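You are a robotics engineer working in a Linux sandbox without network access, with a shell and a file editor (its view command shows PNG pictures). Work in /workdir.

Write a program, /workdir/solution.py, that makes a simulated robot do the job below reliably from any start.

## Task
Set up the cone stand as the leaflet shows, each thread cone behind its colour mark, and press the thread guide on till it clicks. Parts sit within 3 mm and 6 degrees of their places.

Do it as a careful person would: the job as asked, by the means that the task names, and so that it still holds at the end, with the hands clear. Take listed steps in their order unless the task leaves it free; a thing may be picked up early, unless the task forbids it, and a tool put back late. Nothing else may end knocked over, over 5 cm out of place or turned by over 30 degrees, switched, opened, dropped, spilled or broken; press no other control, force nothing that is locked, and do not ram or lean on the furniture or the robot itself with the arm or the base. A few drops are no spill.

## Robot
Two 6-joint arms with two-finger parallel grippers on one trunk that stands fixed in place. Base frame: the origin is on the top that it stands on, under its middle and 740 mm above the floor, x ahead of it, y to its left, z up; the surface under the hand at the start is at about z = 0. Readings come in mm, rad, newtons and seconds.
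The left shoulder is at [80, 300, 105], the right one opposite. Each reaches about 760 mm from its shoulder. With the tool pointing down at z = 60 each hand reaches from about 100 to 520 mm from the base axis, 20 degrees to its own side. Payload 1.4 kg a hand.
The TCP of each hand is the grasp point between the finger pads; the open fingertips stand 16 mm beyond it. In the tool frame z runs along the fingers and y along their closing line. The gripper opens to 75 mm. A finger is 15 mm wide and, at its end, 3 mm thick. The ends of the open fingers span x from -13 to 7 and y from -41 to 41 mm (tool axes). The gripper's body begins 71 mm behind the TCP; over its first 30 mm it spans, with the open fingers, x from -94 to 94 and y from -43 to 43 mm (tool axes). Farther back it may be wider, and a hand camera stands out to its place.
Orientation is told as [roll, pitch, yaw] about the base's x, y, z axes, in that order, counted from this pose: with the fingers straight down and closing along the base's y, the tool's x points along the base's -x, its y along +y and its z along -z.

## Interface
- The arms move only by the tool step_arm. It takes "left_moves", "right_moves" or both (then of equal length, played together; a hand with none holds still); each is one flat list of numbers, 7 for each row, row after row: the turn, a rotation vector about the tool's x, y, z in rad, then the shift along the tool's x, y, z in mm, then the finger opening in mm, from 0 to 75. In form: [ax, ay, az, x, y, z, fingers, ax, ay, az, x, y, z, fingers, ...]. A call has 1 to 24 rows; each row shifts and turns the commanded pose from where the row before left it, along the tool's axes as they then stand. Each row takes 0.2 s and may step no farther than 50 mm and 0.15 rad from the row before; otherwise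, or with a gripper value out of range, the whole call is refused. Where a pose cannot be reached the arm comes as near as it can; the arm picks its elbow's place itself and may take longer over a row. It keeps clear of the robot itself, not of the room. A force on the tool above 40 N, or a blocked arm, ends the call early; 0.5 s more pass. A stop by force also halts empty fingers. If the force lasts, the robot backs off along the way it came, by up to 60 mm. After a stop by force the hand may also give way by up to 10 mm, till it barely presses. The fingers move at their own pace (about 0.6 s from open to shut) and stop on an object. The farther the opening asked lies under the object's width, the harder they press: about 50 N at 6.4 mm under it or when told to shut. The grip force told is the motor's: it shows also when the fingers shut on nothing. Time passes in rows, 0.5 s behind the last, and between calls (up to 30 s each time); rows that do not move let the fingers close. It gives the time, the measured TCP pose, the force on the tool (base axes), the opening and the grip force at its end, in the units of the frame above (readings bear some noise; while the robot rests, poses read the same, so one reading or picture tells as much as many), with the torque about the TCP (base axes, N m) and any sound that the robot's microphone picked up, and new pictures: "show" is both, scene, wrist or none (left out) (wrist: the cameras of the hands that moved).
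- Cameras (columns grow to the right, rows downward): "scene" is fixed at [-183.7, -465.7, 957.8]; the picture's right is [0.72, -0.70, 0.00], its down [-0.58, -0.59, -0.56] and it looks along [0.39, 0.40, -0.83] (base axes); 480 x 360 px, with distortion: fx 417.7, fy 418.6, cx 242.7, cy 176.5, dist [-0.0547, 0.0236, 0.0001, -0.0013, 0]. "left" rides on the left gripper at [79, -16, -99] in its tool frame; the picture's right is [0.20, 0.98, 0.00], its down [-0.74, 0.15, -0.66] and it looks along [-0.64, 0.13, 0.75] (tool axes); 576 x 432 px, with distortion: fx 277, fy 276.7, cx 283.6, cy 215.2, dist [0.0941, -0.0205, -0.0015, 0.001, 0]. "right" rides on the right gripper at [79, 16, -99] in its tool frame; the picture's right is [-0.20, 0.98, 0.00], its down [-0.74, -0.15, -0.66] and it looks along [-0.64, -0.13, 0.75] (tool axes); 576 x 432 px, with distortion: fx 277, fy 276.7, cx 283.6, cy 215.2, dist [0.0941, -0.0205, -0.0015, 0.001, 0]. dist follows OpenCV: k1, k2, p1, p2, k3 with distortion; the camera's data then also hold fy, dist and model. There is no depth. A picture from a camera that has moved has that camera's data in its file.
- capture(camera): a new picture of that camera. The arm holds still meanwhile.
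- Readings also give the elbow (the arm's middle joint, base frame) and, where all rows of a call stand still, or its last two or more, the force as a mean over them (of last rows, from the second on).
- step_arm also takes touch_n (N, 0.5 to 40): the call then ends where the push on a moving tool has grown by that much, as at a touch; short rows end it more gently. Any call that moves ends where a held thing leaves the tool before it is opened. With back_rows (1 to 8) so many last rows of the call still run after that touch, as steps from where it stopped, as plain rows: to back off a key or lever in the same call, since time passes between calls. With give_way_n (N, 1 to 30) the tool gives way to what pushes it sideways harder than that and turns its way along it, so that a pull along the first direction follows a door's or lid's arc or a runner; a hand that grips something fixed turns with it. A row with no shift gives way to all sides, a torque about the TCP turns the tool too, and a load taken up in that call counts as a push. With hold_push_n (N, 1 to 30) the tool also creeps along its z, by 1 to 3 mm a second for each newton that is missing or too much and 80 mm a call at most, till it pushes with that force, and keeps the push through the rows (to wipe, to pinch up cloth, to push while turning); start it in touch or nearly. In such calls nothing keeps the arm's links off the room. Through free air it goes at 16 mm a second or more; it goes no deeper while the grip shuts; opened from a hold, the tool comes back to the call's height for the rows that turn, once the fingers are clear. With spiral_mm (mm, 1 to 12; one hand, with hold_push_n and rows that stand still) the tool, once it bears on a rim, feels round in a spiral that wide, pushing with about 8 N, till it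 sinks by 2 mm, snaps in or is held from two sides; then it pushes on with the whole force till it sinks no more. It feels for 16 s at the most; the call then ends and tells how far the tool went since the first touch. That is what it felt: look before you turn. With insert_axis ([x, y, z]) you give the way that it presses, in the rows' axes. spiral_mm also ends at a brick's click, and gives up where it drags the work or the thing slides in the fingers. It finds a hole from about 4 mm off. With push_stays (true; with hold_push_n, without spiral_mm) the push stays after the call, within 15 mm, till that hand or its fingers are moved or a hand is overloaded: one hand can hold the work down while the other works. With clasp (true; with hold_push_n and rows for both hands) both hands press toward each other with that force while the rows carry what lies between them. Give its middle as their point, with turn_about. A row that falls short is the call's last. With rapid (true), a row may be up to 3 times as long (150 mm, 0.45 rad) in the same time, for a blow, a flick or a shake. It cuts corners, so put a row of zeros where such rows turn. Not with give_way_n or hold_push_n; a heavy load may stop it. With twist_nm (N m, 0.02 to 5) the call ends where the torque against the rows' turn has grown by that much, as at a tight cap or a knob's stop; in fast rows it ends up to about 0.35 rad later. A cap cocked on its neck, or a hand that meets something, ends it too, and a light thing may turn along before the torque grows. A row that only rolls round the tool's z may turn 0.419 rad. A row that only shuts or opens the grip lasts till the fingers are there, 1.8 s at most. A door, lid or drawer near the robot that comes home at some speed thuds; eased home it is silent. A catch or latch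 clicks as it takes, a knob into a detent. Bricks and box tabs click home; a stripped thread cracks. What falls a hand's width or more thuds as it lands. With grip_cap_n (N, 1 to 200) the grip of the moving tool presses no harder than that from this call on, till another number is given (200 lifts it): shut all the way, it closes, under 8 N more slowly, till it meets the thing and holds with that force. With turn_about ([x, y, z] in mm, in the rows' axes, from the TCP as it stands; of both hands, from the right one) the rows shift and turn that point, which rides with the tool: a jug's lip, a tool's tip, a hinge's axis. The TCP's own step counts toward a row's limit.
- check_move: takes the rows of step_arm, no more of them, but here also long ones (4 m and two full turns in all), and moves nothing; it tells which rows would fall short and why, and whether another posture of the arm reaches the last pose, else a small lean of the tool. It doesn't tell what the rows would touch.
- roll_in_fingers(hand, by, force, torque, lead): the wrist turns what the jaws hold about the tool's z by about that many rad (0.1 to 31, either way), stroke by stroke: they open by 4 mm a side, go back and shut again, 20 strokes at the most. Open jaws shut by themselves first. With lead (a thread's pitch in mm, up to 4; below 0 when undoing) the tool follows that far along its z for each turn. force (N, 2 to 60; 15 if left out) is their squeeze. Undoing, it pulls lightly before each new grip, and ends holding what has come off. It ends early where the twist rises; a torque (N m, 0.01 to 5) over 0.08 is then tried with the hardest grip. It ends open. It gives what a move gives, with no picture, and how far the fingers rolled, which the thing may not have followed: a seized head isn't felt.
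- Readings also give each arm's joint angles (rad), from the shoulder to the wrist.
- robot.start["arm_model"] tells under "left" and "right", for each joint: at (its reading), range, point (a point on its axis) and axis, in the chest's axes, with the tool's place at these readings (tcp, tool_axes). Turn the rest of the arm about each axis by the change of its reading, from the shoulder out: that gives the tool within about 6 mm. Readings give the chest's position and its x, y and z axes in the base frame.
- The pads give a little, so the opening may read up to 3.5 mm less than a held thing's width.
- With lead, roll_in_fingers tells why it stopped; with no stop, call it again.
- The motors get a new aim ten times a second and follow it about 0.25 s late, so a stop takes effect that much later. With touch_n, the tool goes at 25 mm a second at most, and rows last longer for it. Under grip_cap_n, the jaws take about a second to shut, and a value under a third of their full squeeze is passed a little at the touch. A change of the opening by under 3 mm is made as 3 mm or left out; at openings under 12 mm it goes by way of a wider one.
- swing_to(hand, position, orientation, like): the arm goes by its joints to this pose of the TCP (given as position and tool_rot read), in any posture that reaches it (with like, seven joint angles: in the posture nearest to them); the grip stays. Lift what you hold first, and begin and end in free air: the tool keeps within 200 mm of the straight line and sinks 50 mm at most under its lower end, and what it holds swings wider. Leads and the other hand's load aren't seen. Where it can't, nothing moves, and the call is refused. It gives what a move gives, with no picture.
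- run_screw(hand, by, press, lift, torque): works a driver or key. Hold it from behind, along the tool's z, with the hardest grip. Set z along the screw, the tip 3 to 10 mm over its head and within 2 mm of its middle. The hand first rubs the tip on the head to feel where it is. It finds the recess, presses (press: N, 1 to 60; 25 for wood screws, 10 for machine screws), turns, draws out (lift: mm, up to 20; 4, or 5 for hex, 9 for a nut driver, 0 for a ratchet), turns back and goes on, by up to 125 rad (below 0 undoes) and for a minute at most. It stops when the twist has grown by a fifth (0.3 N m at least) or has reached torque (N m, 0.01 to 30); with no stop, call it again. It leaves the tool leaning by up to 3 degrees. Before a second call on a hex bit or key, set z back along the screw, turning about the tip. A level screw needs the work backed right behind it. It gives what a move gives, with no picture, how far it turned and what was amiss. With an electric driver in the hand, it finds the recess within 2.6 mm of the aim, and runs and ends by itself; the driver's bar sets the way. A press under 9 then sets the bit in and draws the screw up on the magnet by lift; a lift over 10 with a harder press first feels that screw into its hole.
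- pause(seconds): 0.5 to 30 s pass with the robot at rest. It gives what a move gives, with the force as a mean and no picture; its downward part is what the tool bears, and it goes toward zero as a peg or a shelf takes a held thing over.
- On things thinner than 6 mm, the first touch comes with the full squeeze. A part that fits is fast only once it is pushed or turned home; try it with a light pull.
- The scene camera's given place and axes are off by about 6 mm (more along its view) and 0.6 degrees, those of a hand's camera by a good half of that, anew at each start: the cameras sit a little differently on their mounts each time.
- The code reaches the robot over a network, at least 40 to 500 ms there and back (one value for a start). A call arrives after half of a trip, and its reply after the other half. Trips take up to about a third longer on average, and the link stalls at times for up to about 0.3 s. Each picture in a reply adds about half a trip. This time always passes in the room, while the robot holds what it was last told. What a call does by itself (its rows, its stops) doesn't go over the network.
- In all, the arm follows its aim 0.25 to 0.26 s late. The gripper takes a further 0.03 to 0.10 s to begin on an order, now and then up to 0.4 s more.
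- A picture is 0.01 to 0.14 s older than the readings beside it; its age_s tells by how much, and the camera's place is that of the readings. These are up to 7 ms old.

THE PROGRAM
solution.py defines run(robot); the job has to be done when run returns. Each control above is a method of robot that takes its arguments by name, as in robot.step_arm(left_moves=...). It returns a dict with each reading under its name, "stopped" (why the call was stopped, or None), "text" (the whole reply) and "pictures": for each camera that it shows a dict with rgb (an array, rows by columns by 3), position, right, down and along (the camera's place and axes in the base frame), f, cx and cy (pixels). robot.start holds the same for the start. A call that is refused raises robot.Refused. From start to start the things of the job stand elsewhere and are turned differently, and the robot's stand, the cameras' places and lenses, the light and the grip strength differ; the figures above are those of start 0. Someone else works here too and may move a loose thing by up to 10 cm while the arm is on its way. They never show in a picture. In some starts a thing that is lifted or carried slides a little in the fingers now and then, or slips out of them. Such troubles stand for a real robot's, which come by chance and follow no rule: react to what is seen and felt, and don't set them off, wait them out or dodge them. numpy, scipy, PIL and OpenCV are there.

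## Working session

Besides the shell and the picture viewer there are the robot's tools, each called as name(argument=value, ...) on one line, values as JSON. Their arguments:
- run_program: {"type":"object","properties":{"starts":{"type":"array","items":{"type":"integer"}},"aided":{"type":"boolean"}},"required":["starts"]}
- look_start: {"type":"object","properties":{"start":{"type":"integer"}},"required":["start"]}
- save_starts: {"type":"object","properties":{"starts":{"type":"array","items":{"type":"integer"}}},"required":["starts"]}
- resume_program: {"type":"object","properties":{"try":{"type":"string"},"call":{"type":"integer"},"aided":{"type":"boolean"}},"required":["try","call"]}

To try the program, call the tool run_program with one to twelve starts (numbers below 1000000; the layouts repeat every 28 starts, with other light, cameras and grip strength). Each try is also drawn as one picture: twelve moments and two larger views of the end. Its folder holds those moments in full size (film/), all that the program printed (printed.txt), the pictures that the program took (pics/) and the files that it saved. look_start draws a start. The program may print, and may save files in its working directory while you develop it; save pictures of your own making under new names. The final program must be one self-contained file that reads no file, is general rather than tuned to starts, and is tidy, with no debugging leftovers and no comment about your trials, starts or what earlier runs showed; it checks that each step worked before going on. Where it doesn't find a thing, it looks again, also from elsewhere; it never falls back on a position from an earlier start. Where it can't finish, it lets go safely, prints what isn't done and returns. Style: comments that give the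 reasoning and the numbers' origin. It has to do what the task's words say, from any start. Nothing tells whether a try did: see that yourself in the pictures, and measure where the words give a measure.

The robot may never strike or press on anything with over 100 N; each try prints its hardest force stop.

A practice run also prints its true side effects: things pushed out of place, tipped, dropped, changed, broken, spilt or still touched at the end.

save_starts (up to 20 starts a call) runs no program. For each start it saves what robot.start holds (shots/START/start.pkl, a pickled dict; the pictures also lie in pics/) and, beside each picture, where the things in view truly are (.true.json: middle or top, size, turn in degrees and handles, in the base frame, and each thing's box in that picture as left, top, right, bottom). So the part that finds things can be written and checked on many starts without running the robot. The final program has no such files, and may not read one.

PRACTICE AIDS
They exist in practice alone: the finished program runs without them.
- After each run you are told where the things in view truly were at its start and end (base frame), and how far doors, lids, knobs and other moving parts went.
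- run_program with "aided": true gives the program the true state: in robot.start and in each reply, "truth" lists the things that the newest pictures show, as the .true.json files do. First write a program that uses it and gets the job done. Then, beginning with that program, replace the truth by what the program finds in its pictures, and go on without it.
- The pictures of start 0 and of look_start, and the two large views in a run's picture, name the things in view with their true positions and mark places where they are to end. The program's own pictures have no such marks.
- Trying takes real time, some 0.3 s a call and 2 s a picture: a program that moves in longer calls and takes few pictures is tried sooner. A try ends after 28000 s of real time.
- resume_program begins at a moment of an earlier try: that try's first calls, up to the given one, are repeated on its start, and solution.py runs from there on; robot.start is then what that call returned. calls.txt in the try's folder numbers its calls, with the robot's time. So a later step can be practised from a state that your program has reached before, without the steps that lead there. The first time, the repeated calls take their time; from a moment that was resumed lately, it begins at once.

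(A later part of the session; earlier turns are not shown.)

run_program(starts=[321,322,323,324,325,326,327,328,329,330,331,332])

```text
start 321: the program ran to its end; ended at 1322 s after 609 calls; force stops 0; side effects: none; picture: runs/042_start321/film.png
truly, at the start (base frame, mm): cone stand base middle [230.0, -203.0, 42.0], turned -94.0 degrees; flat mast middle [374.0, 60.0, 106.0], turned -88.0 degrees; felt pad middle [216.0, 206.0, 19.0], turned -88.0 degrees; cone holder middle [422.0, 69.0, 26.0], turned 11.0 degrees; yellow thread cone middle [327.0, -473.0, 61.0], turned -100.0 degrees; felt pad middle [219.0, 130.0, 19.0], turned -88.0 degrees; cone holder middle [326.0, 40.0, 29.0], turned -171.0 degrees; green thread cone middle [217.0, -552.0, 61.0], turned -100.0 degrees; felt pad middle [222.0, 55.0, 19.0], turned -88.0 degrees; cone holder middle [368.0, 212.0, 29.0], turned -88.0 degrees; red thread cone middle [311.0, -568.0, 61.0], turned -100.0 degrees; felt pad middle [292.0, 209.0, 19.0], turned -88.0 degrees; cone holder middle [419.0, 136.0, 26.0], turned 168.0 degrees; thread guide middle [380.0, -169.0, 22.0], turned -87.0 degrees; cone stand leaflet middle [552.0, -217.0, 133.0], turned -88.0 degrees; guide rest middle [380.0, -169.0, 14.0], turned -87.0 degrees
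truly, at the end (base frame, mm): cone stand base middle [230.0, -203.0, 42.0], turned -94.0 degrees; flat mast middle [229.0, -203.0, 110.0], turned -94.0 degrees; felt pad middle [220.0, -335.0, 16.0], turned -142.0 degrees; cone holder middle [239.0, -71.0, 41.0], turned 6.0 degrees; yellow thread cone middle [239.0, -70.0, 73.0], turned -16.0 degrees; felt pad middle [233.0, -149.0, 16.0], turned -94.0 degrees; green thread cone middle [234.0, -148.0, 73.0], turned -4.0 degrees; felt pad middle [226.0, -257.0, 16.0], turned -94.0 degrees; red thread cone middle [227.0, -258.0, 73.0], turned -55.0 degrees; felt pad middle [238.0, -72.0, 16.0], turned -127.0 degrees; blue thread cone middle [220.0, -336.0, 73.0], turned -98.0 degrees; thread guide middle [229.0, -203.0, 204.0], turned -95.0 degrees; thread cone board middle [272.0, -513.0, 12.0], turned -100.0 degrees; pad and holder board middle [294.0, 134.0, 17.0], turned -88.0 degrees; guide rest middle [376.0, -170.0, 14.0], turned -87.0 degrees; cone stand leaflet middle [552.0, -217.0, 133.0], turned -88.0 degrees
Done.

start 322: the program ran to its end; ended at 1360 s after 626 calls; force stops 0; side effects: none; picture: runs/042_start322/film.png
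truly, at the start (base frame, mm): cone stand base middle [304.0, -148.0, 42.0], turned -84.0 degrees; flat mast middle [416.0, 111.0, 106.0], turned -85.0 degrees; felt pad middle [252.0, 250.0, 19.0], turned -85.0 degrees; cone holder middle [334.0, 180.0, 29.0], turned -85.0 degrees; yellow thread cone middle [383.0, -474.0, 61.0], turned -106.0 degrees; felt pad middle [259.0, 174.0, 19.0], turned -85.0 degrees; cone holder middle [364.0, 119.0, 29.0], turned -41.0 degrees; green thread cone middle [265.0, -541.0, 61.0], turned -106.0 degrees; felt pad middle [265.0, 98.0, 19.0], turned -85.0 degrees; cone holder middle [404.0, 263.0, 29.0], turned -85.0 degrees; red thread cone middle [358.0, -567.0, 61.0], turned -106.0 degrees; felt pad middle [328.0, 256.0, 19.0], turned -85.0 degrees; cone holder middle [456.0, 187.0, 27.0], turned 5.0 degrees; blue thread cone middle [291.0, -449.0, 61.0], turned -106.0 degrees; thread guide middle [430.0, -102.0, 22.0], turned -90.0 degrees; pad and holder board middle [334.0, 180.0, 17.0], turned -85.0 degrees
truly, at the end (base frame, mm): cone stand base middle [304.0, -148.0, 42.0], turned -84.0 degrees; flat mast middle [303.0, -148.0, 110.0], turned -84.0 degrees; yellow thread cone middle [290.0, -14.0, 73.0], turned -20.0 degrees; felt pad middle [310.0, -201.0, 16.0], turned -129.0 degrees; green thread cone middle [299.0, -92.0, 73.0], turned -23.0 degrees; felt pad middle [298.0, -94.0, 16.0], turned -99.0 degrees; red thread cone middle [310.0, -201.0, 73.0], turned -43.0 degrees; felt pad middle [290.0, -16.0, 16.0], turned -131.0 degrees; cone holder middle [290.0, -16.0, 41.0], turned -35.0 degrees; blue thread cone middle [319.0, -279.0, 73.0], turned -69.0 degrees; thread guide middle [304.0, -148.0, 204.0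], turned -85.0 degrees; thread cone board middle [324.0, -508.0, 12.0], turned -106.0 degrees; folded teal t-shirt middle [306.0, 626.0, 30.0], turned -89.0 degrees; folded teal t-shirt middle [312.0, 631.0, 10.0], turned -91.0 degrees; pad and holder board middle [333.0, 181.0, 17.0], turned -85.0 degrees
Done.

start 323: the program ran to its end; ended at 1400 s after 635 calls; force stops 0; side effects: none; picture: runs/042_start323/film.png
truly, at the start (base frame, mm): cone stand base middle [293.0, -161.0, 42.0], turned -99.0 degrees; flat mast middle [406.0, 110.0, 106.0], turned -92.0 degrees; felt pad middle [261.0, 268.0, 19.0], turned -92.0 degrees; cone holder middle [365.0, 145.0, 29.0], turned -114.0 degrees; yellow thread cone middle [391.0, -447.0, 61.0], turned -100.0 degrees; felt pad middle [258.0, 192.0, 19.0], turned -92.0 degrees; cone holder middle [372.0, 58.0, 25.0], turned -76.0 degrees; green thread cone middle [280.0, -525.0, 61.0], turned -100.0 degrees; felt pad middle [255.0, 116.0, 19.0], turned -92.0 degrees; cone holder middle [472.0, 256.0, 21.0], turned -176.0 degrees; felt pad middle [337.0, 265.0, 19.0], turned -92.0 degrees; cone holder middle [430.0, 59.0, 26.0], turned -98.0 degrees; blue thread cone middle [297.0, -430.0, 61.0], turned -100.0 degrees; thread guide middle [423.0, -205.0, 22.0], turned -94.0 degrees; guide rest middle [423.0, -205.0, 14.0], turned -94.0 degrees; pad and holder board middle [334.0, 189.0, 17.0], turned -92.0 degrees
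truly, at the end (base frame, mm): cone stand base middle [293.0, -161.0, 42.0], turned -99.0 degrees; flat mast middle [293.0, -161.0, 110.0], turned -99.0 degrees; felt pad middle [302.0, -108.0, 16.0], turned -114.0 degrees; yellow thread cone middle [315.0, -31.0, 73.0], turned -29.0 degrees; felt pad middle [284.0, -214.0, 16.0], turned -129.0 degrees; green thread cone middle [303.0, -108.0, 73.0], turned -10.0 degrees; felt pad middle [273.0, -291.0, 16.0], turned -158.0 degrees; cone holder middle [314.0, -31.0, 41.0], turned 143.0 degrees; red thread cone middle [285.0, -214.0, 73.0], turned -33.0 degrees; felt pad middle [313.0, -31.0, 16.0], turned -140.0 degrees; blue thread cone middle [274.0, -293.0, 73.0], turned -64.0 degrees; thread guide middle [293.0, -161.0, 204.0], turned -99.0 degrees; thread cone board middle [336.0, -486.0, 12.0], turned -100.0 degrees; folded teal t-shirt middle [306.0, 626.0, 30.0], turned -89.0 degrees; folded teal t-shirt middle [312.0, 631.0, 10.0], turned -91.0 degrees; pad and holder board middle [333.0, 189.0, 17.0], turned -92.0 degrees
Setback: the fingers met something before the thread guide
Done.

start 324: the program ran to its end; ended at 1276 s after 610 calls; force stops 0; side effects: none; picture: runs/042_start324/film.png
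truly, at the start (base frame, mm): cone stand base middle [255.0, -173.0, 42.0], turned -86.0 degrees; flat mast middle [375.0, 99.0, 106.0], turned -90.0 degrees; felt pad middle [223.0, 251.0, 19.0], turned -90.0 degrees; cone holder middle [309.0, 67.0, 29.0], turned -44.0 degrees; yellow thread cone middle [332.0, -457.0, 61.0], turned -84.0 degrees; felt pad middle [223.0, 175.0, 19.0], turned -90.0 degrees; cone holder middle [387.0, 281.0, 29.0], turned -98.0 degrees; green thread cone middle [247.0, -562.0, 61.0], turned -84.0 degrees; felt pad middle [223.0, 99.0, 19.0], turned -90.0 degrees; cone holder middle [396.0, 171.0, 29.0], turned 175.0 degrees; red thread cone middle [342.0, -552.0, 61.0], turned -84.0 degrees; felt pad middle [299.0, 251.0, 19.0], turned -90.0 degrees; cone holder middle [386.0, 50.0, 26.0], turned 70.0 degrees; blue thread cone middle [237.0, -467.0, 61.0], turned -84.0 degrees; thread guide middle [378.0, -201.0, 22.0], turned -105.0 degrees; guide rest middle [378.0, -201.0, 14.0], turned -105.0 degrees
truly, at the end (base frame, mm): cone stand base middle [255.0, -173.0, 42.0], turned -86.0 degrees; flat mast middle [255.0, -173.0, 110.0], turned -86.0 degrees; felt pad middle [251.0, -119.0, 16.0], turned -179.0 degrees; yellow thread cone middle [247.0, -42.0, 73.0], turned -4.0 degrees; felt pad middle [258.0, -227.0, 16.0], turned -117.0 degrees; green thread cone middle [253.0, -119.0, 73.0], turned 13.0 degrees; felt pad middle [263.0, -304.0, 16.0], turned 154.0 degrees; cone holder middle [247.0, -41.0, 41.0], turned 133.0 degrees; red thread cone middle [260.0, -226.0, 73.0], turned -19.0 degrees; felt pad middle [247.0, -41.0, 16.0], turned -134.0 degrees; blue thread cone middle [263.0, -303.0, 73.0], turned -44.0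 degrees; thread guide middle [255.0, -173.0, 204.0], turned -87.0 degrees; thread cone board middle [290.0, -509.0, 12.0], turned -84.0 degrees; folded teal t-shirt middle [256.0, 626.0, 30.0], turned -89.0 degrees; folded teal t-shirt middle [262.0, 631.0, 10.0], turned -91.0 degrees; pad and holder board middle [298.0, 175.0, 17.0], turned -90.0 degrees
Done.

start 325: the program ran to its end; ended at 1326 s after 635 calls; force stops 0; side effects: none; picture: runs/042_start325/film.png
truly, at the start (base frame, mm): cone stand base middle [239.0, -170.0, 42.0], turned -85.0 degrees; flat mast middle [375.0, 99.0, 106.0], turned -90.0 degrees; felt pad middle [223.0, 251.0, 19.0], turned -90.0 degrees; cone holder middle [299.0, 175.0, 29.0], turned -90.0 degrees; yellow thread cone middle [372.0, -452.0, 61.0], turned -102.0 degrees; felt pad middle [223.0, 175.0, 19.0], turned -90.0 degrees; cone holder middle [292.0, 69.0, 29.0], turned 166.0 degrees; green thread cone middle [257.0, -525.0, 61.0], turned -102.0 degrees; felt pad middle [223.0, 99.0, 19.0], turned -90.0 degrees; cone holder middle [421.0, 243.0, 26.0], turned -125.0 degrees; red thread cone middle [351.0, -546.0, 61.0], turned -102.0 degrees; felt pad middle [299.0, 251.0, 19.0], turned -90.0 degrees; cone holder middle [400.0, 187.0, 29.0], turned 175.0 degrees; blue thread cone middle [278.0, -431.0, 61.0], turned -102.0 degrees; thread guide middle [353.0, -116.0, 22.0], turned 100.0 degrees; pad and holder board middle [299.0, 175.0, 17.0], turned -90.0 degrees
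truly, at the end (base frame, mm): cone stand base middle [239.0, -170.0, 42.0], turned -85.0 degrees; flat mast middle [239.0, -170.0, 110.0], turned -85.0 degrees; felt pad middle [235.0, -116.0, 16.0], turned -101.0 degrees; yellow thread cone middle [226.0, -38.0, 73.0], turned -29.0 degrees; felt pad middle [244.0, -224.0, 16.0], turned -118.0 degrees; green thread cone middle [236.0, -116.0, 73.0], turned -14.0 degrees; felt pad middle [251.0, -301.0, 16.0], turned -115.0 degrees; cone holder middle [227.0, -39.0, 41.0], turned -173.0 degrees; red thread cone middle [245.0, -223.0, 73.0], turned -51.0 degrees; felt pad middle [227.0, -39.0, 16.0], turned -146.0 degrees; blue thread cone middle [250.0, -302.0, 73.0], turned -74.0 degrees; thread guide middle [239.0, -170.0, 204.0], turned 96.0 degrees; thread cone board middle [314.0, -488.0, 12.0], turned -102.0 degrees; folded teal t-shirt middle [256.0, 626.0, 30.0], turned -89.0 degrees; folded teal t-shirt middle [262.0, 631.0, 10.0], turned -91.0 degrees; pad and holder board middle [299.0, 175.0, 17.0], turned -90.0 degrees
Done.

start 326: the program ran to its end; ended at 1380 s after 622 calls; force stops 0; side effects: none; picture: runs/042_start326/film.png
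truly, at the start (base frame, mm): cone stand base middle [261.0, -104.0, 42.0], turned -89.0 degrees; flat mast middle [375.0, 149.0, 106.0], turned -90.0 degrees; felt pad middle [223.0, 301.0, 19.0], turned -90.0 degrees; cone holder middle [318.0, 173.0, 29.0], turned -168.0 degrees; yellow thread cone middle [375.0, -400.0, 61.0], turned -85.0 degrees; felt pad middle [223.0, 225.0, 19.0], turned -90.0 degrees; cone holder middle [292.0, 101.0, 26.0], turned -96.0 degrees; green thread cone middle [287.0, -504.0, 61.0], turned -85.0 degrees; felt pad middle [223.0, 149.0, 19.0], turned -90.0 degrees; cone holder middle [375.0, 301.0, 29.0], turned -90.0 degrees; red thread cone middle [383.0, -495.0, 61.0], turned -85.0 degrees; felt pad middle [299.0, 301.0, 19.0], turned -90.0 degrees; cone holder middle [423.0, 201.0, 26.0], turned 84.0 degrees; blue thread cone middle [278.0, -409.0, 61.0], turned -86.0 degrees; thread guide middle [372.0, -53.0, 22.0], turned -78.0 degrees; thread cone board middle [331.0, -452.0, 12.0], turned -85.0 degrees
truly, at the end (base frame, mm): cone stand base middle [262.0, -104.0, 42.0], turned -89.0 degrees; flat mast middle [261.0, -105.0, 110.0], turned -89.0 degrees; felt pad middle [260.0, -50.0, 16.0], turned -105.0 degrees; yellow thread cone middle [258.0, 29.0, 73.0], turned -3.0 degrees; felt pad middle [263.0, -158.0, 16.0], turned -104.0 degrees; green thread cone middle [262.0, -51.0, 73.0], turned 11.0 degrees; felt pad middle [264.0, -236.0, 16.0], turned -165.0 degrees; red thread cone middle [264.0, -159.0, 73.0], turned -23.0 degrees; felt pad middle [259.0, 27.0, 16.0], turned -134.0 degrees; blue thread cone middle [265.0, -238.0, 73.0], turned -39.0 degrees; thread guide middle [261.0, -105.0, 204.0], turned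 -90.0 degrees; thread cone board middle [331.0, -452.0, 12.0], turned -85.0 degrees; folded teal t-shirt middle [256.0, 676.0, 30.0], turned -89.0 degrees; folded teal t-shirt middle [262.0, 681.0, 10.0], turned -91.0 degrees; pad and holder board middle [299.0, 225.0, 17.0], turned -90.0 degrees
Done.

start 327: the program ran to its end; ended at 1247 s after 629 calls; force stops 0; side effects: none; picture: runs/042_start327/film.png
truly, at the start (base frame, mm): cone stand base middle [297.0, -166.0, 42.0], turned -84.0 degrees; flat mast middle [425.0, 99.0, 106.0], turned -90.0 degrees; felt pad middle [273.0, 251.0, 19.0], turned -90.0 degrees; cone holder middle [389.0, 46.0, 25.0], turned -28.0 degrees; yellow thread cone middle [376.0, -443.0, 61.0], turned -103.0 degrees; felt pad middle [273.0, 175.0, 19.0], turned -90.0 degrees; cone holder middle [361.0, 116.0, 29.0], turned 135.0 degrees; green thread cone middle [261.0, -515.0, 61.0], turned -103.0 degrees; felt pad middle [273.0, 99.0, 19.0], turned -90.0 degrees; cone holder middle [437.0, 303.0, 25.0], turned -169.0 degrees; red thread cone middle [355.0, -537.0, 61.0], turned -103.0 degrees; felt pad middle [349.0, 251.0, 19.0], turned -90.0 degrees; cone holder middle [444.0, 195.0, 29.0], turned -34.0 degrees; blue thread cone middle [283.0, -422.0, 61.0], turned -103.0 degrees; thread guide middle [434.0, -176.0, 22.0], turned -92.0 degrees; pad and holder board middle [349.0, 175.0, 17.0], turned -90.0 degrees
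truly, at the end (base frame, mm): cone stand base middle [297.0, -166.0, 42.0], turned -84.0 degrees; flat mast middle [297.0, -167.0, 110.0], turned -84.0 degrees; felt pad middle [310.0, -298.0, 16.0], turned -130.0 degrees; yellow thread cone middle [285.0, -35.0, 73.0], turned -23.0 degrees; felt pad middle [302.0, -220.0, 16.0], turned -131.0 degrees; green thread cone middle [293.0, -112.0, 73.0], turned -18.0 degrees; felt pad middle [291.0, -113.0, 16.0], turned -100.0 degrees; red thread cone middle [303.0, -221.0, 73.0], turned -53.0 degrees; felt pad middle [284.0, -35.0, 16.0], turned -144.0 degrees; cone holder middle [284.0, -36.0, 41.0], turned -87.0 degrees; blue thread cone middle [311.0, -299.0, 73.0], turned -75.0 degrees; thread guide middle [296.0, -167.0, 204.0], turned -84.0 degrees; thread cone board middle [319.0, -479.0, 12.0], turned -103.0 degrees; folded teal t-shirt middle [306.0, 626.0, 30.0], turned -89.0 degrees; folded teal t-shirt middle [312.0, 631.0, 10.0], turned -91.0 degrees; pad and holder board middle [348.0, 175.0, 17.0], turned -90.0 degrees
Done.

start 328: the program ran to its end; ended at 1374 s after 611 calls; force stops 0; side effects: none; picture: runs/042_start328/film.png
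truly, at the start (base frame, mm): cone stand base middle [292.0, -86.0, 42.0], turned -91.0 degrees; flat mast middle [425.0, 149.0, 106.0], turned -90.0 degrees; felt pad middle [273.0, 301.0, 19.0], turned -90.0 degrees; cone holder middle [349.0, 225.0, 29.0], turned -90.0 degrees; yellow thread cone middle [382.0, -365.0, 61.0], turned -80.0 degrees; felt pad middle [273.0, 225.0, 19.0], turned -90.0 degrees; cone holder middle [409.0, 94.0, 25.0], turned 11.0 degrees; green thread cone middle [304.0, -477.0, 61.0], turned -80.0 degrees; felt pad middle [273.0, 149.0, 19.0], turned -90.0 degrees; cone holder middle [363.0, 166.0, 29.0], turned -70.0 degrees; red thread cone middle [399.0, -460.0, 61.0], turned -80.0 degrees; felt pad middle [349.0, 301.0, 19.0], turned -90.0 degrees; cone holder middle [425.0, 225.0, 29.0], turned -90.0 degrees; blue thread cone middle [287.0, -382.0, 61.0], turned -80.0 degrees; thread guide middle [393.0, -132.0, 22.0], turned -87.0 degrees; pad and holder board middle [349.0, 225.0, 17.0], turned -90.0 degrees
truly, at the end (base frame, mm): cone stand base middle [292.0, -86.0, 42.0], turned -91.0 degrees; flat mast middle [292.0, -86.0, 110.0], turned -91.0 degrees; felt pad middle [292.0, -32.0, 16.0], turned -165.0 degrees; yellow thread cone middle [295.0, 46.0, 73.0], turned -17.0 degrees; felt pad middle [291.0, -140.0, 16.0], turned -107.0 degrees; green thread cone middle [294.0, -32.0, 73.0], turned -5.0 degrees; felt pad middle [290.0, -218.0, 16.0], turned -134.0 degrees; red thread cone middle [293.0, -141.0, 73.0], turned -30.0 degrees; felt pad middle [293.0, 46.0, 16.0], turned -137.0 degrees; blue thread cone middle [292.0, -218.0, 73.0], turned -45.0 degrees; thread guide middle [292.0, -86.0, 204.0], turned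 -91.0 degrees; thread cone board middle [343.0, -421.0, 12.0], turned -80.0 degrees; pad and holder board middle [348.0, 225.0, 17.0], turned -90.0 degrees; guide rest middle [392.0, -132.0, 14.0], turned -87.0 degrees
Done.

start 329: the program ran to its end; ended at 1610 s after 665 calls; force stops 0; side effects: none; picture: runs/042_start329/film.png
truly, at the start (base frame, mm): cone stand base middle [303.0, -155.0, 42.0], turned -85.0 degrees; flat mast middle [425.0, 99.0, 106.0], turned -90.0 degrees; felt pad middle [273.0, 251.0, 19.0], turned -90.0 degrees; cone holder middle [370.0, 167.0, 29.0], turned -23.0 degrees; yellow thread cone middle [386.0, -422.0, 61.0], turned -95.0 degrees; felt pad middle [273.0, 175.0, 19.0], turned -90.0 degrees; cone holder middle [340.0, 49.0, 26.0], turned -99.0 degrees; green thread cone middle [282.0, -510.0, 61.0], turned -95.0 degrees; felt pad middle [273.0, 99.0, 19.0], turned -90.0 degrees; cone holder middle [446.0, 268.0, 29.0], turned -57.0 degrees; red thread cone middle [378.0, -518.0, 61.0], turned -95.0 degrees; felt pad middle [349.0, 251.0, 19.0], turned -90.0 degrees; cone holder middle [444.0, 189.0, 29.0], turned -27.0 degrees; blue thread cone middle [290.0, -414.0, 61.0], turned -95.0 degrees; thread guide middle [423.0, -116.0, 22.0], turned -88.0 degrees; pad and holder board middle [349.0, 175.0, 17.0], turned -90.0 degrees
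truly, at the end (base frame, mm): cone stand base middle [303.0, -155.0, 42.0], turned -85.0 degrees; flat mast middle [303.0, -156.0, 110.0], turned -85.0 degrees; felt pad middle [315.0, -287.0, 16.0], turned -175.0 degrees; yellow thread cone middle [292.0, -24.0, 73.0], turned -22.0 degrees; felt pad middle [308.0, -209.0, 16.0], turned -129.0 degrees; green thread cone middle [300.0, -102.0, 73.0], turned -21.0 degrees; felt pad middle [298.0, -102.0, 16.0], turned -115.0 degrees; red thread cone middle [310.0, -209.0, 73.0], turned -38.0 degrees; felt pad middle [291.0, -24.0, 16.0], turned -161.0 degrees; blue thread cone middle [317.0, -287.0, 73.0], turned -62.0 degrees; thread guide middle [303.0, -156.0, 204.0], turned -85.0 degrees; thread cone board middle [334.0, -466.0, 12.0], turned -95.0 degrees; folded teal t-shirt middle [306.0, 626.0, 30.0], turned -89.0 degrees; folded teal t-shirt middle [312.0, 631.0, 10.0], turned -91.0 degrees; pad and holder board middle [348.0, 178.0, 17.0], turned -91.0 degrees
Setback: the felt pad is not where it was
Setback: the right arm stopped in row 3 (left hand): the held thing left the tool; the commanded pose is now the measured one
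Setback: the right arm stopped in row 4 (left hand): the held thing left the tool; the commanded pose is now the measured one
Done.

start 330: the program ran to its end; ended at 1285 s after 613 calls; force stops 0; side effects: none; picture: runs/042_start330/film.png
truly, at the start (base frame, mm): cone stand base middle [295.0, -183.0, 42.0], turned -84.0 degrees; flat mast middle [408.0, 51.0, 106.0], turned -90.0 degrees; felt pad middle [255.0, 202.0, 19.0], turned -90.0 degrees; cone holder middle [332.0, 126.0, 29.0], turned -90.0 degrees; yellow thread cone middle [380.0, -510.0, 61.0], turned -95.0 degrees; felt pad middle [256.0, 126.0, 19.0], turned -90.0 degrees; cone holder middle [419.0, 101.0, 29.0], turned -178.0 degrees; green thread cone middle [275.0, -597.0, 61.0], turned -95.0 degrees; felt pad middle [256.0, 50.0, 19.0], turned -90.0 degrees; cone holder middle [399.0, 231.0, 29.0], turned -119.0 degrees; red thread cone middle [371.0, -606.0, 61.0], turned -95.0 degrees; felt pad middle [331.0, 202.0, 19.0], turned -90.0 degrees; cone holder middle [460.0, 4.0, 25.0], turned 180.0 degrees; blue thread cone middle [284.0, -502.0, 61.0], turned -95.0 degrees; thread guide middle [438.0, -172.0, 22.0], turned -97.0 degrees; guide rest middle [436.0, -197.0, 14.0], turned -92.0 degrees
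truly, at the end (base frame, mm): cone stand base middle [295.0, -183.0, 42.0], turned -84.0 degrees; flat mast middle [295.0, -183.0, 110.0], turned -84.0 degrees; felt pad middle [307.0, -314.0, 16.0], turned -159.0 degrees; yellow thread cone middle [283.0, -52.0, 73.0], turned -10.0 degrees; felt pad middle [300.0, -237.0, 16.0], turned -129.0 degrees; green thread cone middle [291.0, -130.0, 73.0], turned -13.0 degrees; felt pad middle [290.0, -129.0, 16.0], turned -84.0 degrees; red thread cone middle [301.0, -238.0, 73.0], turned -25.0 degrees; felt pad middle [282.0, -52.0, 16.0], turned -133.0 degrees; blue thread cone middle [307.0, -315.0, 73.0], turned -58.0 degrees; thread guide middle [295.0, -183.0, 204.0], turned -85.0 degrees; folded teal t-shirt middle [306.0, 576.0, 30.0], turned -89.0 degrees; folded teal t-shirt middle [312.0, 581.0, 10.0], turned -91.0 degrees; thread cone board middle [327.0, -554.0, 12.0], turned -95.0 degrees; pad and holder board middle [332.0, 126.0, 17.0], turned -90.0 degrees; guide rest middle [436.0, -197.0, 14.0], turned -92.0 degrees
Done.

start 331: the program ran to its end; ended at 1391 s after 622 calls; force stops 0; side effects: none; picture: runs/042_start331/film.png
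truly, at the start (base frame, mm): cone stand base middle [238.0, -191.0, 42.0], turned -82.0 degrees; flat mast middle [375.0, 49.0, 106.0], turned -90.0 degrees; felt pad middle [223.0, 201.0, 19.0], turned -90.0 degrees; cone holder middle [322.0, 119.0, 29.0], turned -159.0 degrees; yellow thread cone middle [318.0, -473.0, 61.0], turned -64.0 degrees; felt pad middle [223.0, 125.0, 19.0], turned -90.0 degrees; cone holder middle [393.0, -4.0, 25.0], turned -128.0 degrees; green thread cone middle [274.0, -601.0, 61.0], turned -64.0 degrees; felt pad middle [223.0, 49.0, 19.0], turned -90.0 degrees; cone holder middle [406.0, 214.0, 29.0], turned 7.0 degrees; red thread cone middle [360.0, -559.0, 61.0], turned -64.0 degrees; felt pad middle [299.0, 201.0, 19.0], turned -90.0 degrees; cone holder middle [378.0, 94.0, 29.0], turned 96.0 degrees; blue thread cone middle [232.0, -515.0, 61.0], turned -64.0 degrees; thread guide middle [380.0, -228.0, 22.0], turned -93.0 degrees; guide rest middle [380.0, -228.0, 14.0], turned -93.0 degrees
truly, at the end (base frame, mm): cone stand base middle [238.0, -191.0, 42.0], turned -82.0 degrees; flat mast middle [238.0, -191.0, 110.0], turned -82.0 degrees; felt pad middle [246.0, -244.0, 16.0], turned -112.0 degrees; yellow thread cone middle [221.0, -60.0, 73.0], turned 28.0 degrees; felt pad middle [230.0, -138.0, 16.0], turned -111.0 degrees; green thread cone middle [231.0, -136.0, 73.0], turned 29.0 degrees; felt pad middle [258.0, -322.0, 16.0], turned 175.0 degrees; red thread cone middle [248.0, -245.0, 73.0], turned -15.0 degrees; felt pad middle [219.0, -60.0, 16.0], turned -122.0 degrees; blue thread cone middle [259.0, -322.0, 73.0], turned -17.0 degrees; thread guide middle [238.0, -191.0, 204.0], turned -81.0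 degrees; folded teal t-shirt middle [256.0, 576.0, 30.0], turned -89.0 degrees; thread cone board middle [296.0, -537.0, 12.0], turned -64.0 degrees; folded teal t-shirt middle [262.0, 581.0, 10.0], turned -91.0 degrees; guide rest middle [377.0, -228.0, 14.0], turned -93.0 degrees; pad and holder board middle [299.0, 126.0, 17.0], turned -90.0 degrees
Done.

start 332: the program ran to its end; ended at 1496 s after 682 calls; force stops 0; side effects: none; picture: runs/042_start332/film.png
truly, at the start (base frame, mm): cone stand base middle [284.0, -100.0, 42.0], turned -90.0 degrees; flat mast middle [420.0, 161.0, 106.0], turned -87.0 degrees; felt pad middle [261.0, 306.0, 19.0], turned -87.0 degrees; cone holder middle [340.0, 234.0, 29.0], turned -87.0 degrees; yellow thread cone middle [414.0, -383.0, 61.0], turned -101.0 degrees; felt pad middle [265.0, 230.0, 19.0], turned -87.0 degrees; cone holder middle [369.0, 106.0, 25.0], turned -44.0 degrees; green thread cone middle [302.0, -459.0, 61.0], turned -101.0 degrees; felt pad middle [268.0, 154.0, 19.0], turned -87.0 degrees; cone holder middle [413.0, 313.0, 29.0], turned -87.0 degrees; red thread cone middle [396.0, -477.0, 61.0], turned -101.0 degrees; felt pad middle [337.0, 310.0, 19.0], turned -87.0 degrees; cone holder middle [435.0, 206.0, 29.0], turned -164.0 degrees; blue thread cone middle [320.0, -365.0, 61.0], turned -101.0 degrees; thread guide middle [412.0, -155.0, 22.0], turned -91.0 degrees; pad and holder board middle [340.0, 234.0, 17.0], turned -87.0 degrees
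truly, at the end (base frame, mm): cone stand base middle [284.0, -100.0, 42.0], turned -90.0 degrees; flat mast middle [284.0, -100.0, 110.0], turned -90.0 degrees; felt pad middle [284.0, -232.0, 16.0], turned 158.0 degrees; yellow thread cone middle [285.0, 32.0, 73.0], turned -31.0 degrees; felt pad middle [284.0, -154.0, 16.0], turned -174.0 degrees; green thread cone middle [285.0, -45.0, 73.0], turned -21.0 degrees; felt pad middle [284.0, -46.0, 16.0], turned -135.0 degrees; red thread cone middle [284.0, -152.0, 73.0], turned -40.0 degrees; felt pad middle [284.0, 32.0, 16.0], turned -121.0 degrees; blue thread cone middle [285.0, -232.0, 73.0], turned -78.0 degrees; thread guide middle [284.0, -100.0, 204.0], turned -91.0 degrees; thread cone board middle [358.0, -421.0, 12.0], turned -101.0 degrees; folded teal t-shirt middle [306.0, 676.0, 30.0], turned -89.0 degrees; pad and holder board middle [341.0, 234.0, 17.0], turned -88.0 degrees; folded teal t-shirt middle [312.0, 681.0, 10.0], turned -91.0 degrees; guide rest middle [411.0, -156.0, 14.0], turned -91.0 degrees
Setback: the felt pad is not where it was
Setback: the thread guide is far off its line
Done.
```

```bash
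cd /workdir; ls runs/042_start329; grep -n 'left the tool\|thud\|blocked' runs/042_*/calls.txt | cut -c1-260 | head -40
```

```text
calls.txt
film
film.png
pics
printed.txt
solution.py
```

View /workdir/runs/042_start329/film.png

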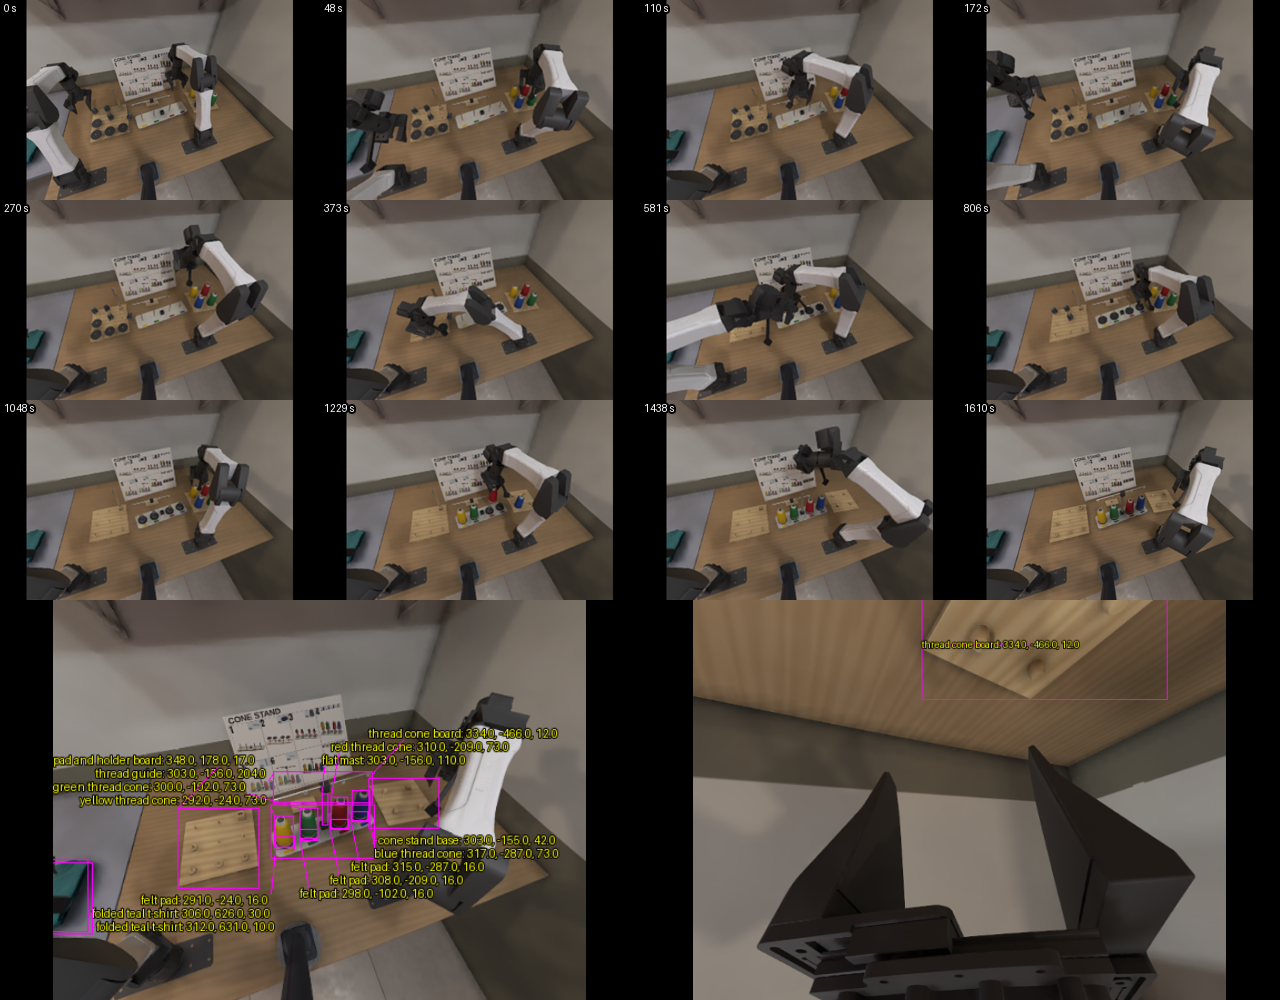

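```bash
cd /workdir && head -c 600 runs/042_start329/calls.txt; echo; ls runs/042_start329/pics | tail -6; python3 - <<'E'
import glob,cv2,numpy as np
ims=[]
for r in sorted(glob.glob('runs/042_start*')):
    fs=sorted(glob.glob(r+'/pics/*.png'),key=lambda f:int(f.split('/')[-1].split('_')[0]))
    im=cv2.imread(fs[-2]);cv2.putText(im,r[-3:],(8,28),0,1,(0,255,255),2);ims.append(cv2.resize(im,(480,360),interpolation=cv2.INTER_AREA))
cv2.imwrite('v/a.png',np.vstack([np.hstack(ims[k:k+4]) for k in (0,4,8)]))
E
```

```text
1 2.8 s step_arm
2 5.2 s step_arm
3 8.0 s step_arm
4 10.3 s step_arm
5 14.3 s step_arm
6 14.8 s capture
7 26.3 s step_arm
8 26.8 s capture
9 32.7 s step_arm
10 33.2 s capture
11 39.8 s step_arm
12 41.1 s step_arm
13 41.6 s capture
14 47.8 s step_arm
15 48.2 s capture
16 56.3 s step_arm
17 58.9 s step_arm
18 59.3 s capture
19 81.2 s step_arm
20 83.1 s step_arm
21 87.8 s step_arm
22 88.2 s capture
23 95.0 s step_arm
24 95.4 s capture
25 101.5 s step_arm
26 102.0 s capture
27 109.5 s step_arm
28 109.9 s capture
29 117.5 s step_arm
30 120.0 s step_arm
31 120.3 s capture
32 127.3 s step_arm
33 127.
687_right.json
687_right.png
709_left.json
709_left.png
715_right.json
715_right.png
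```

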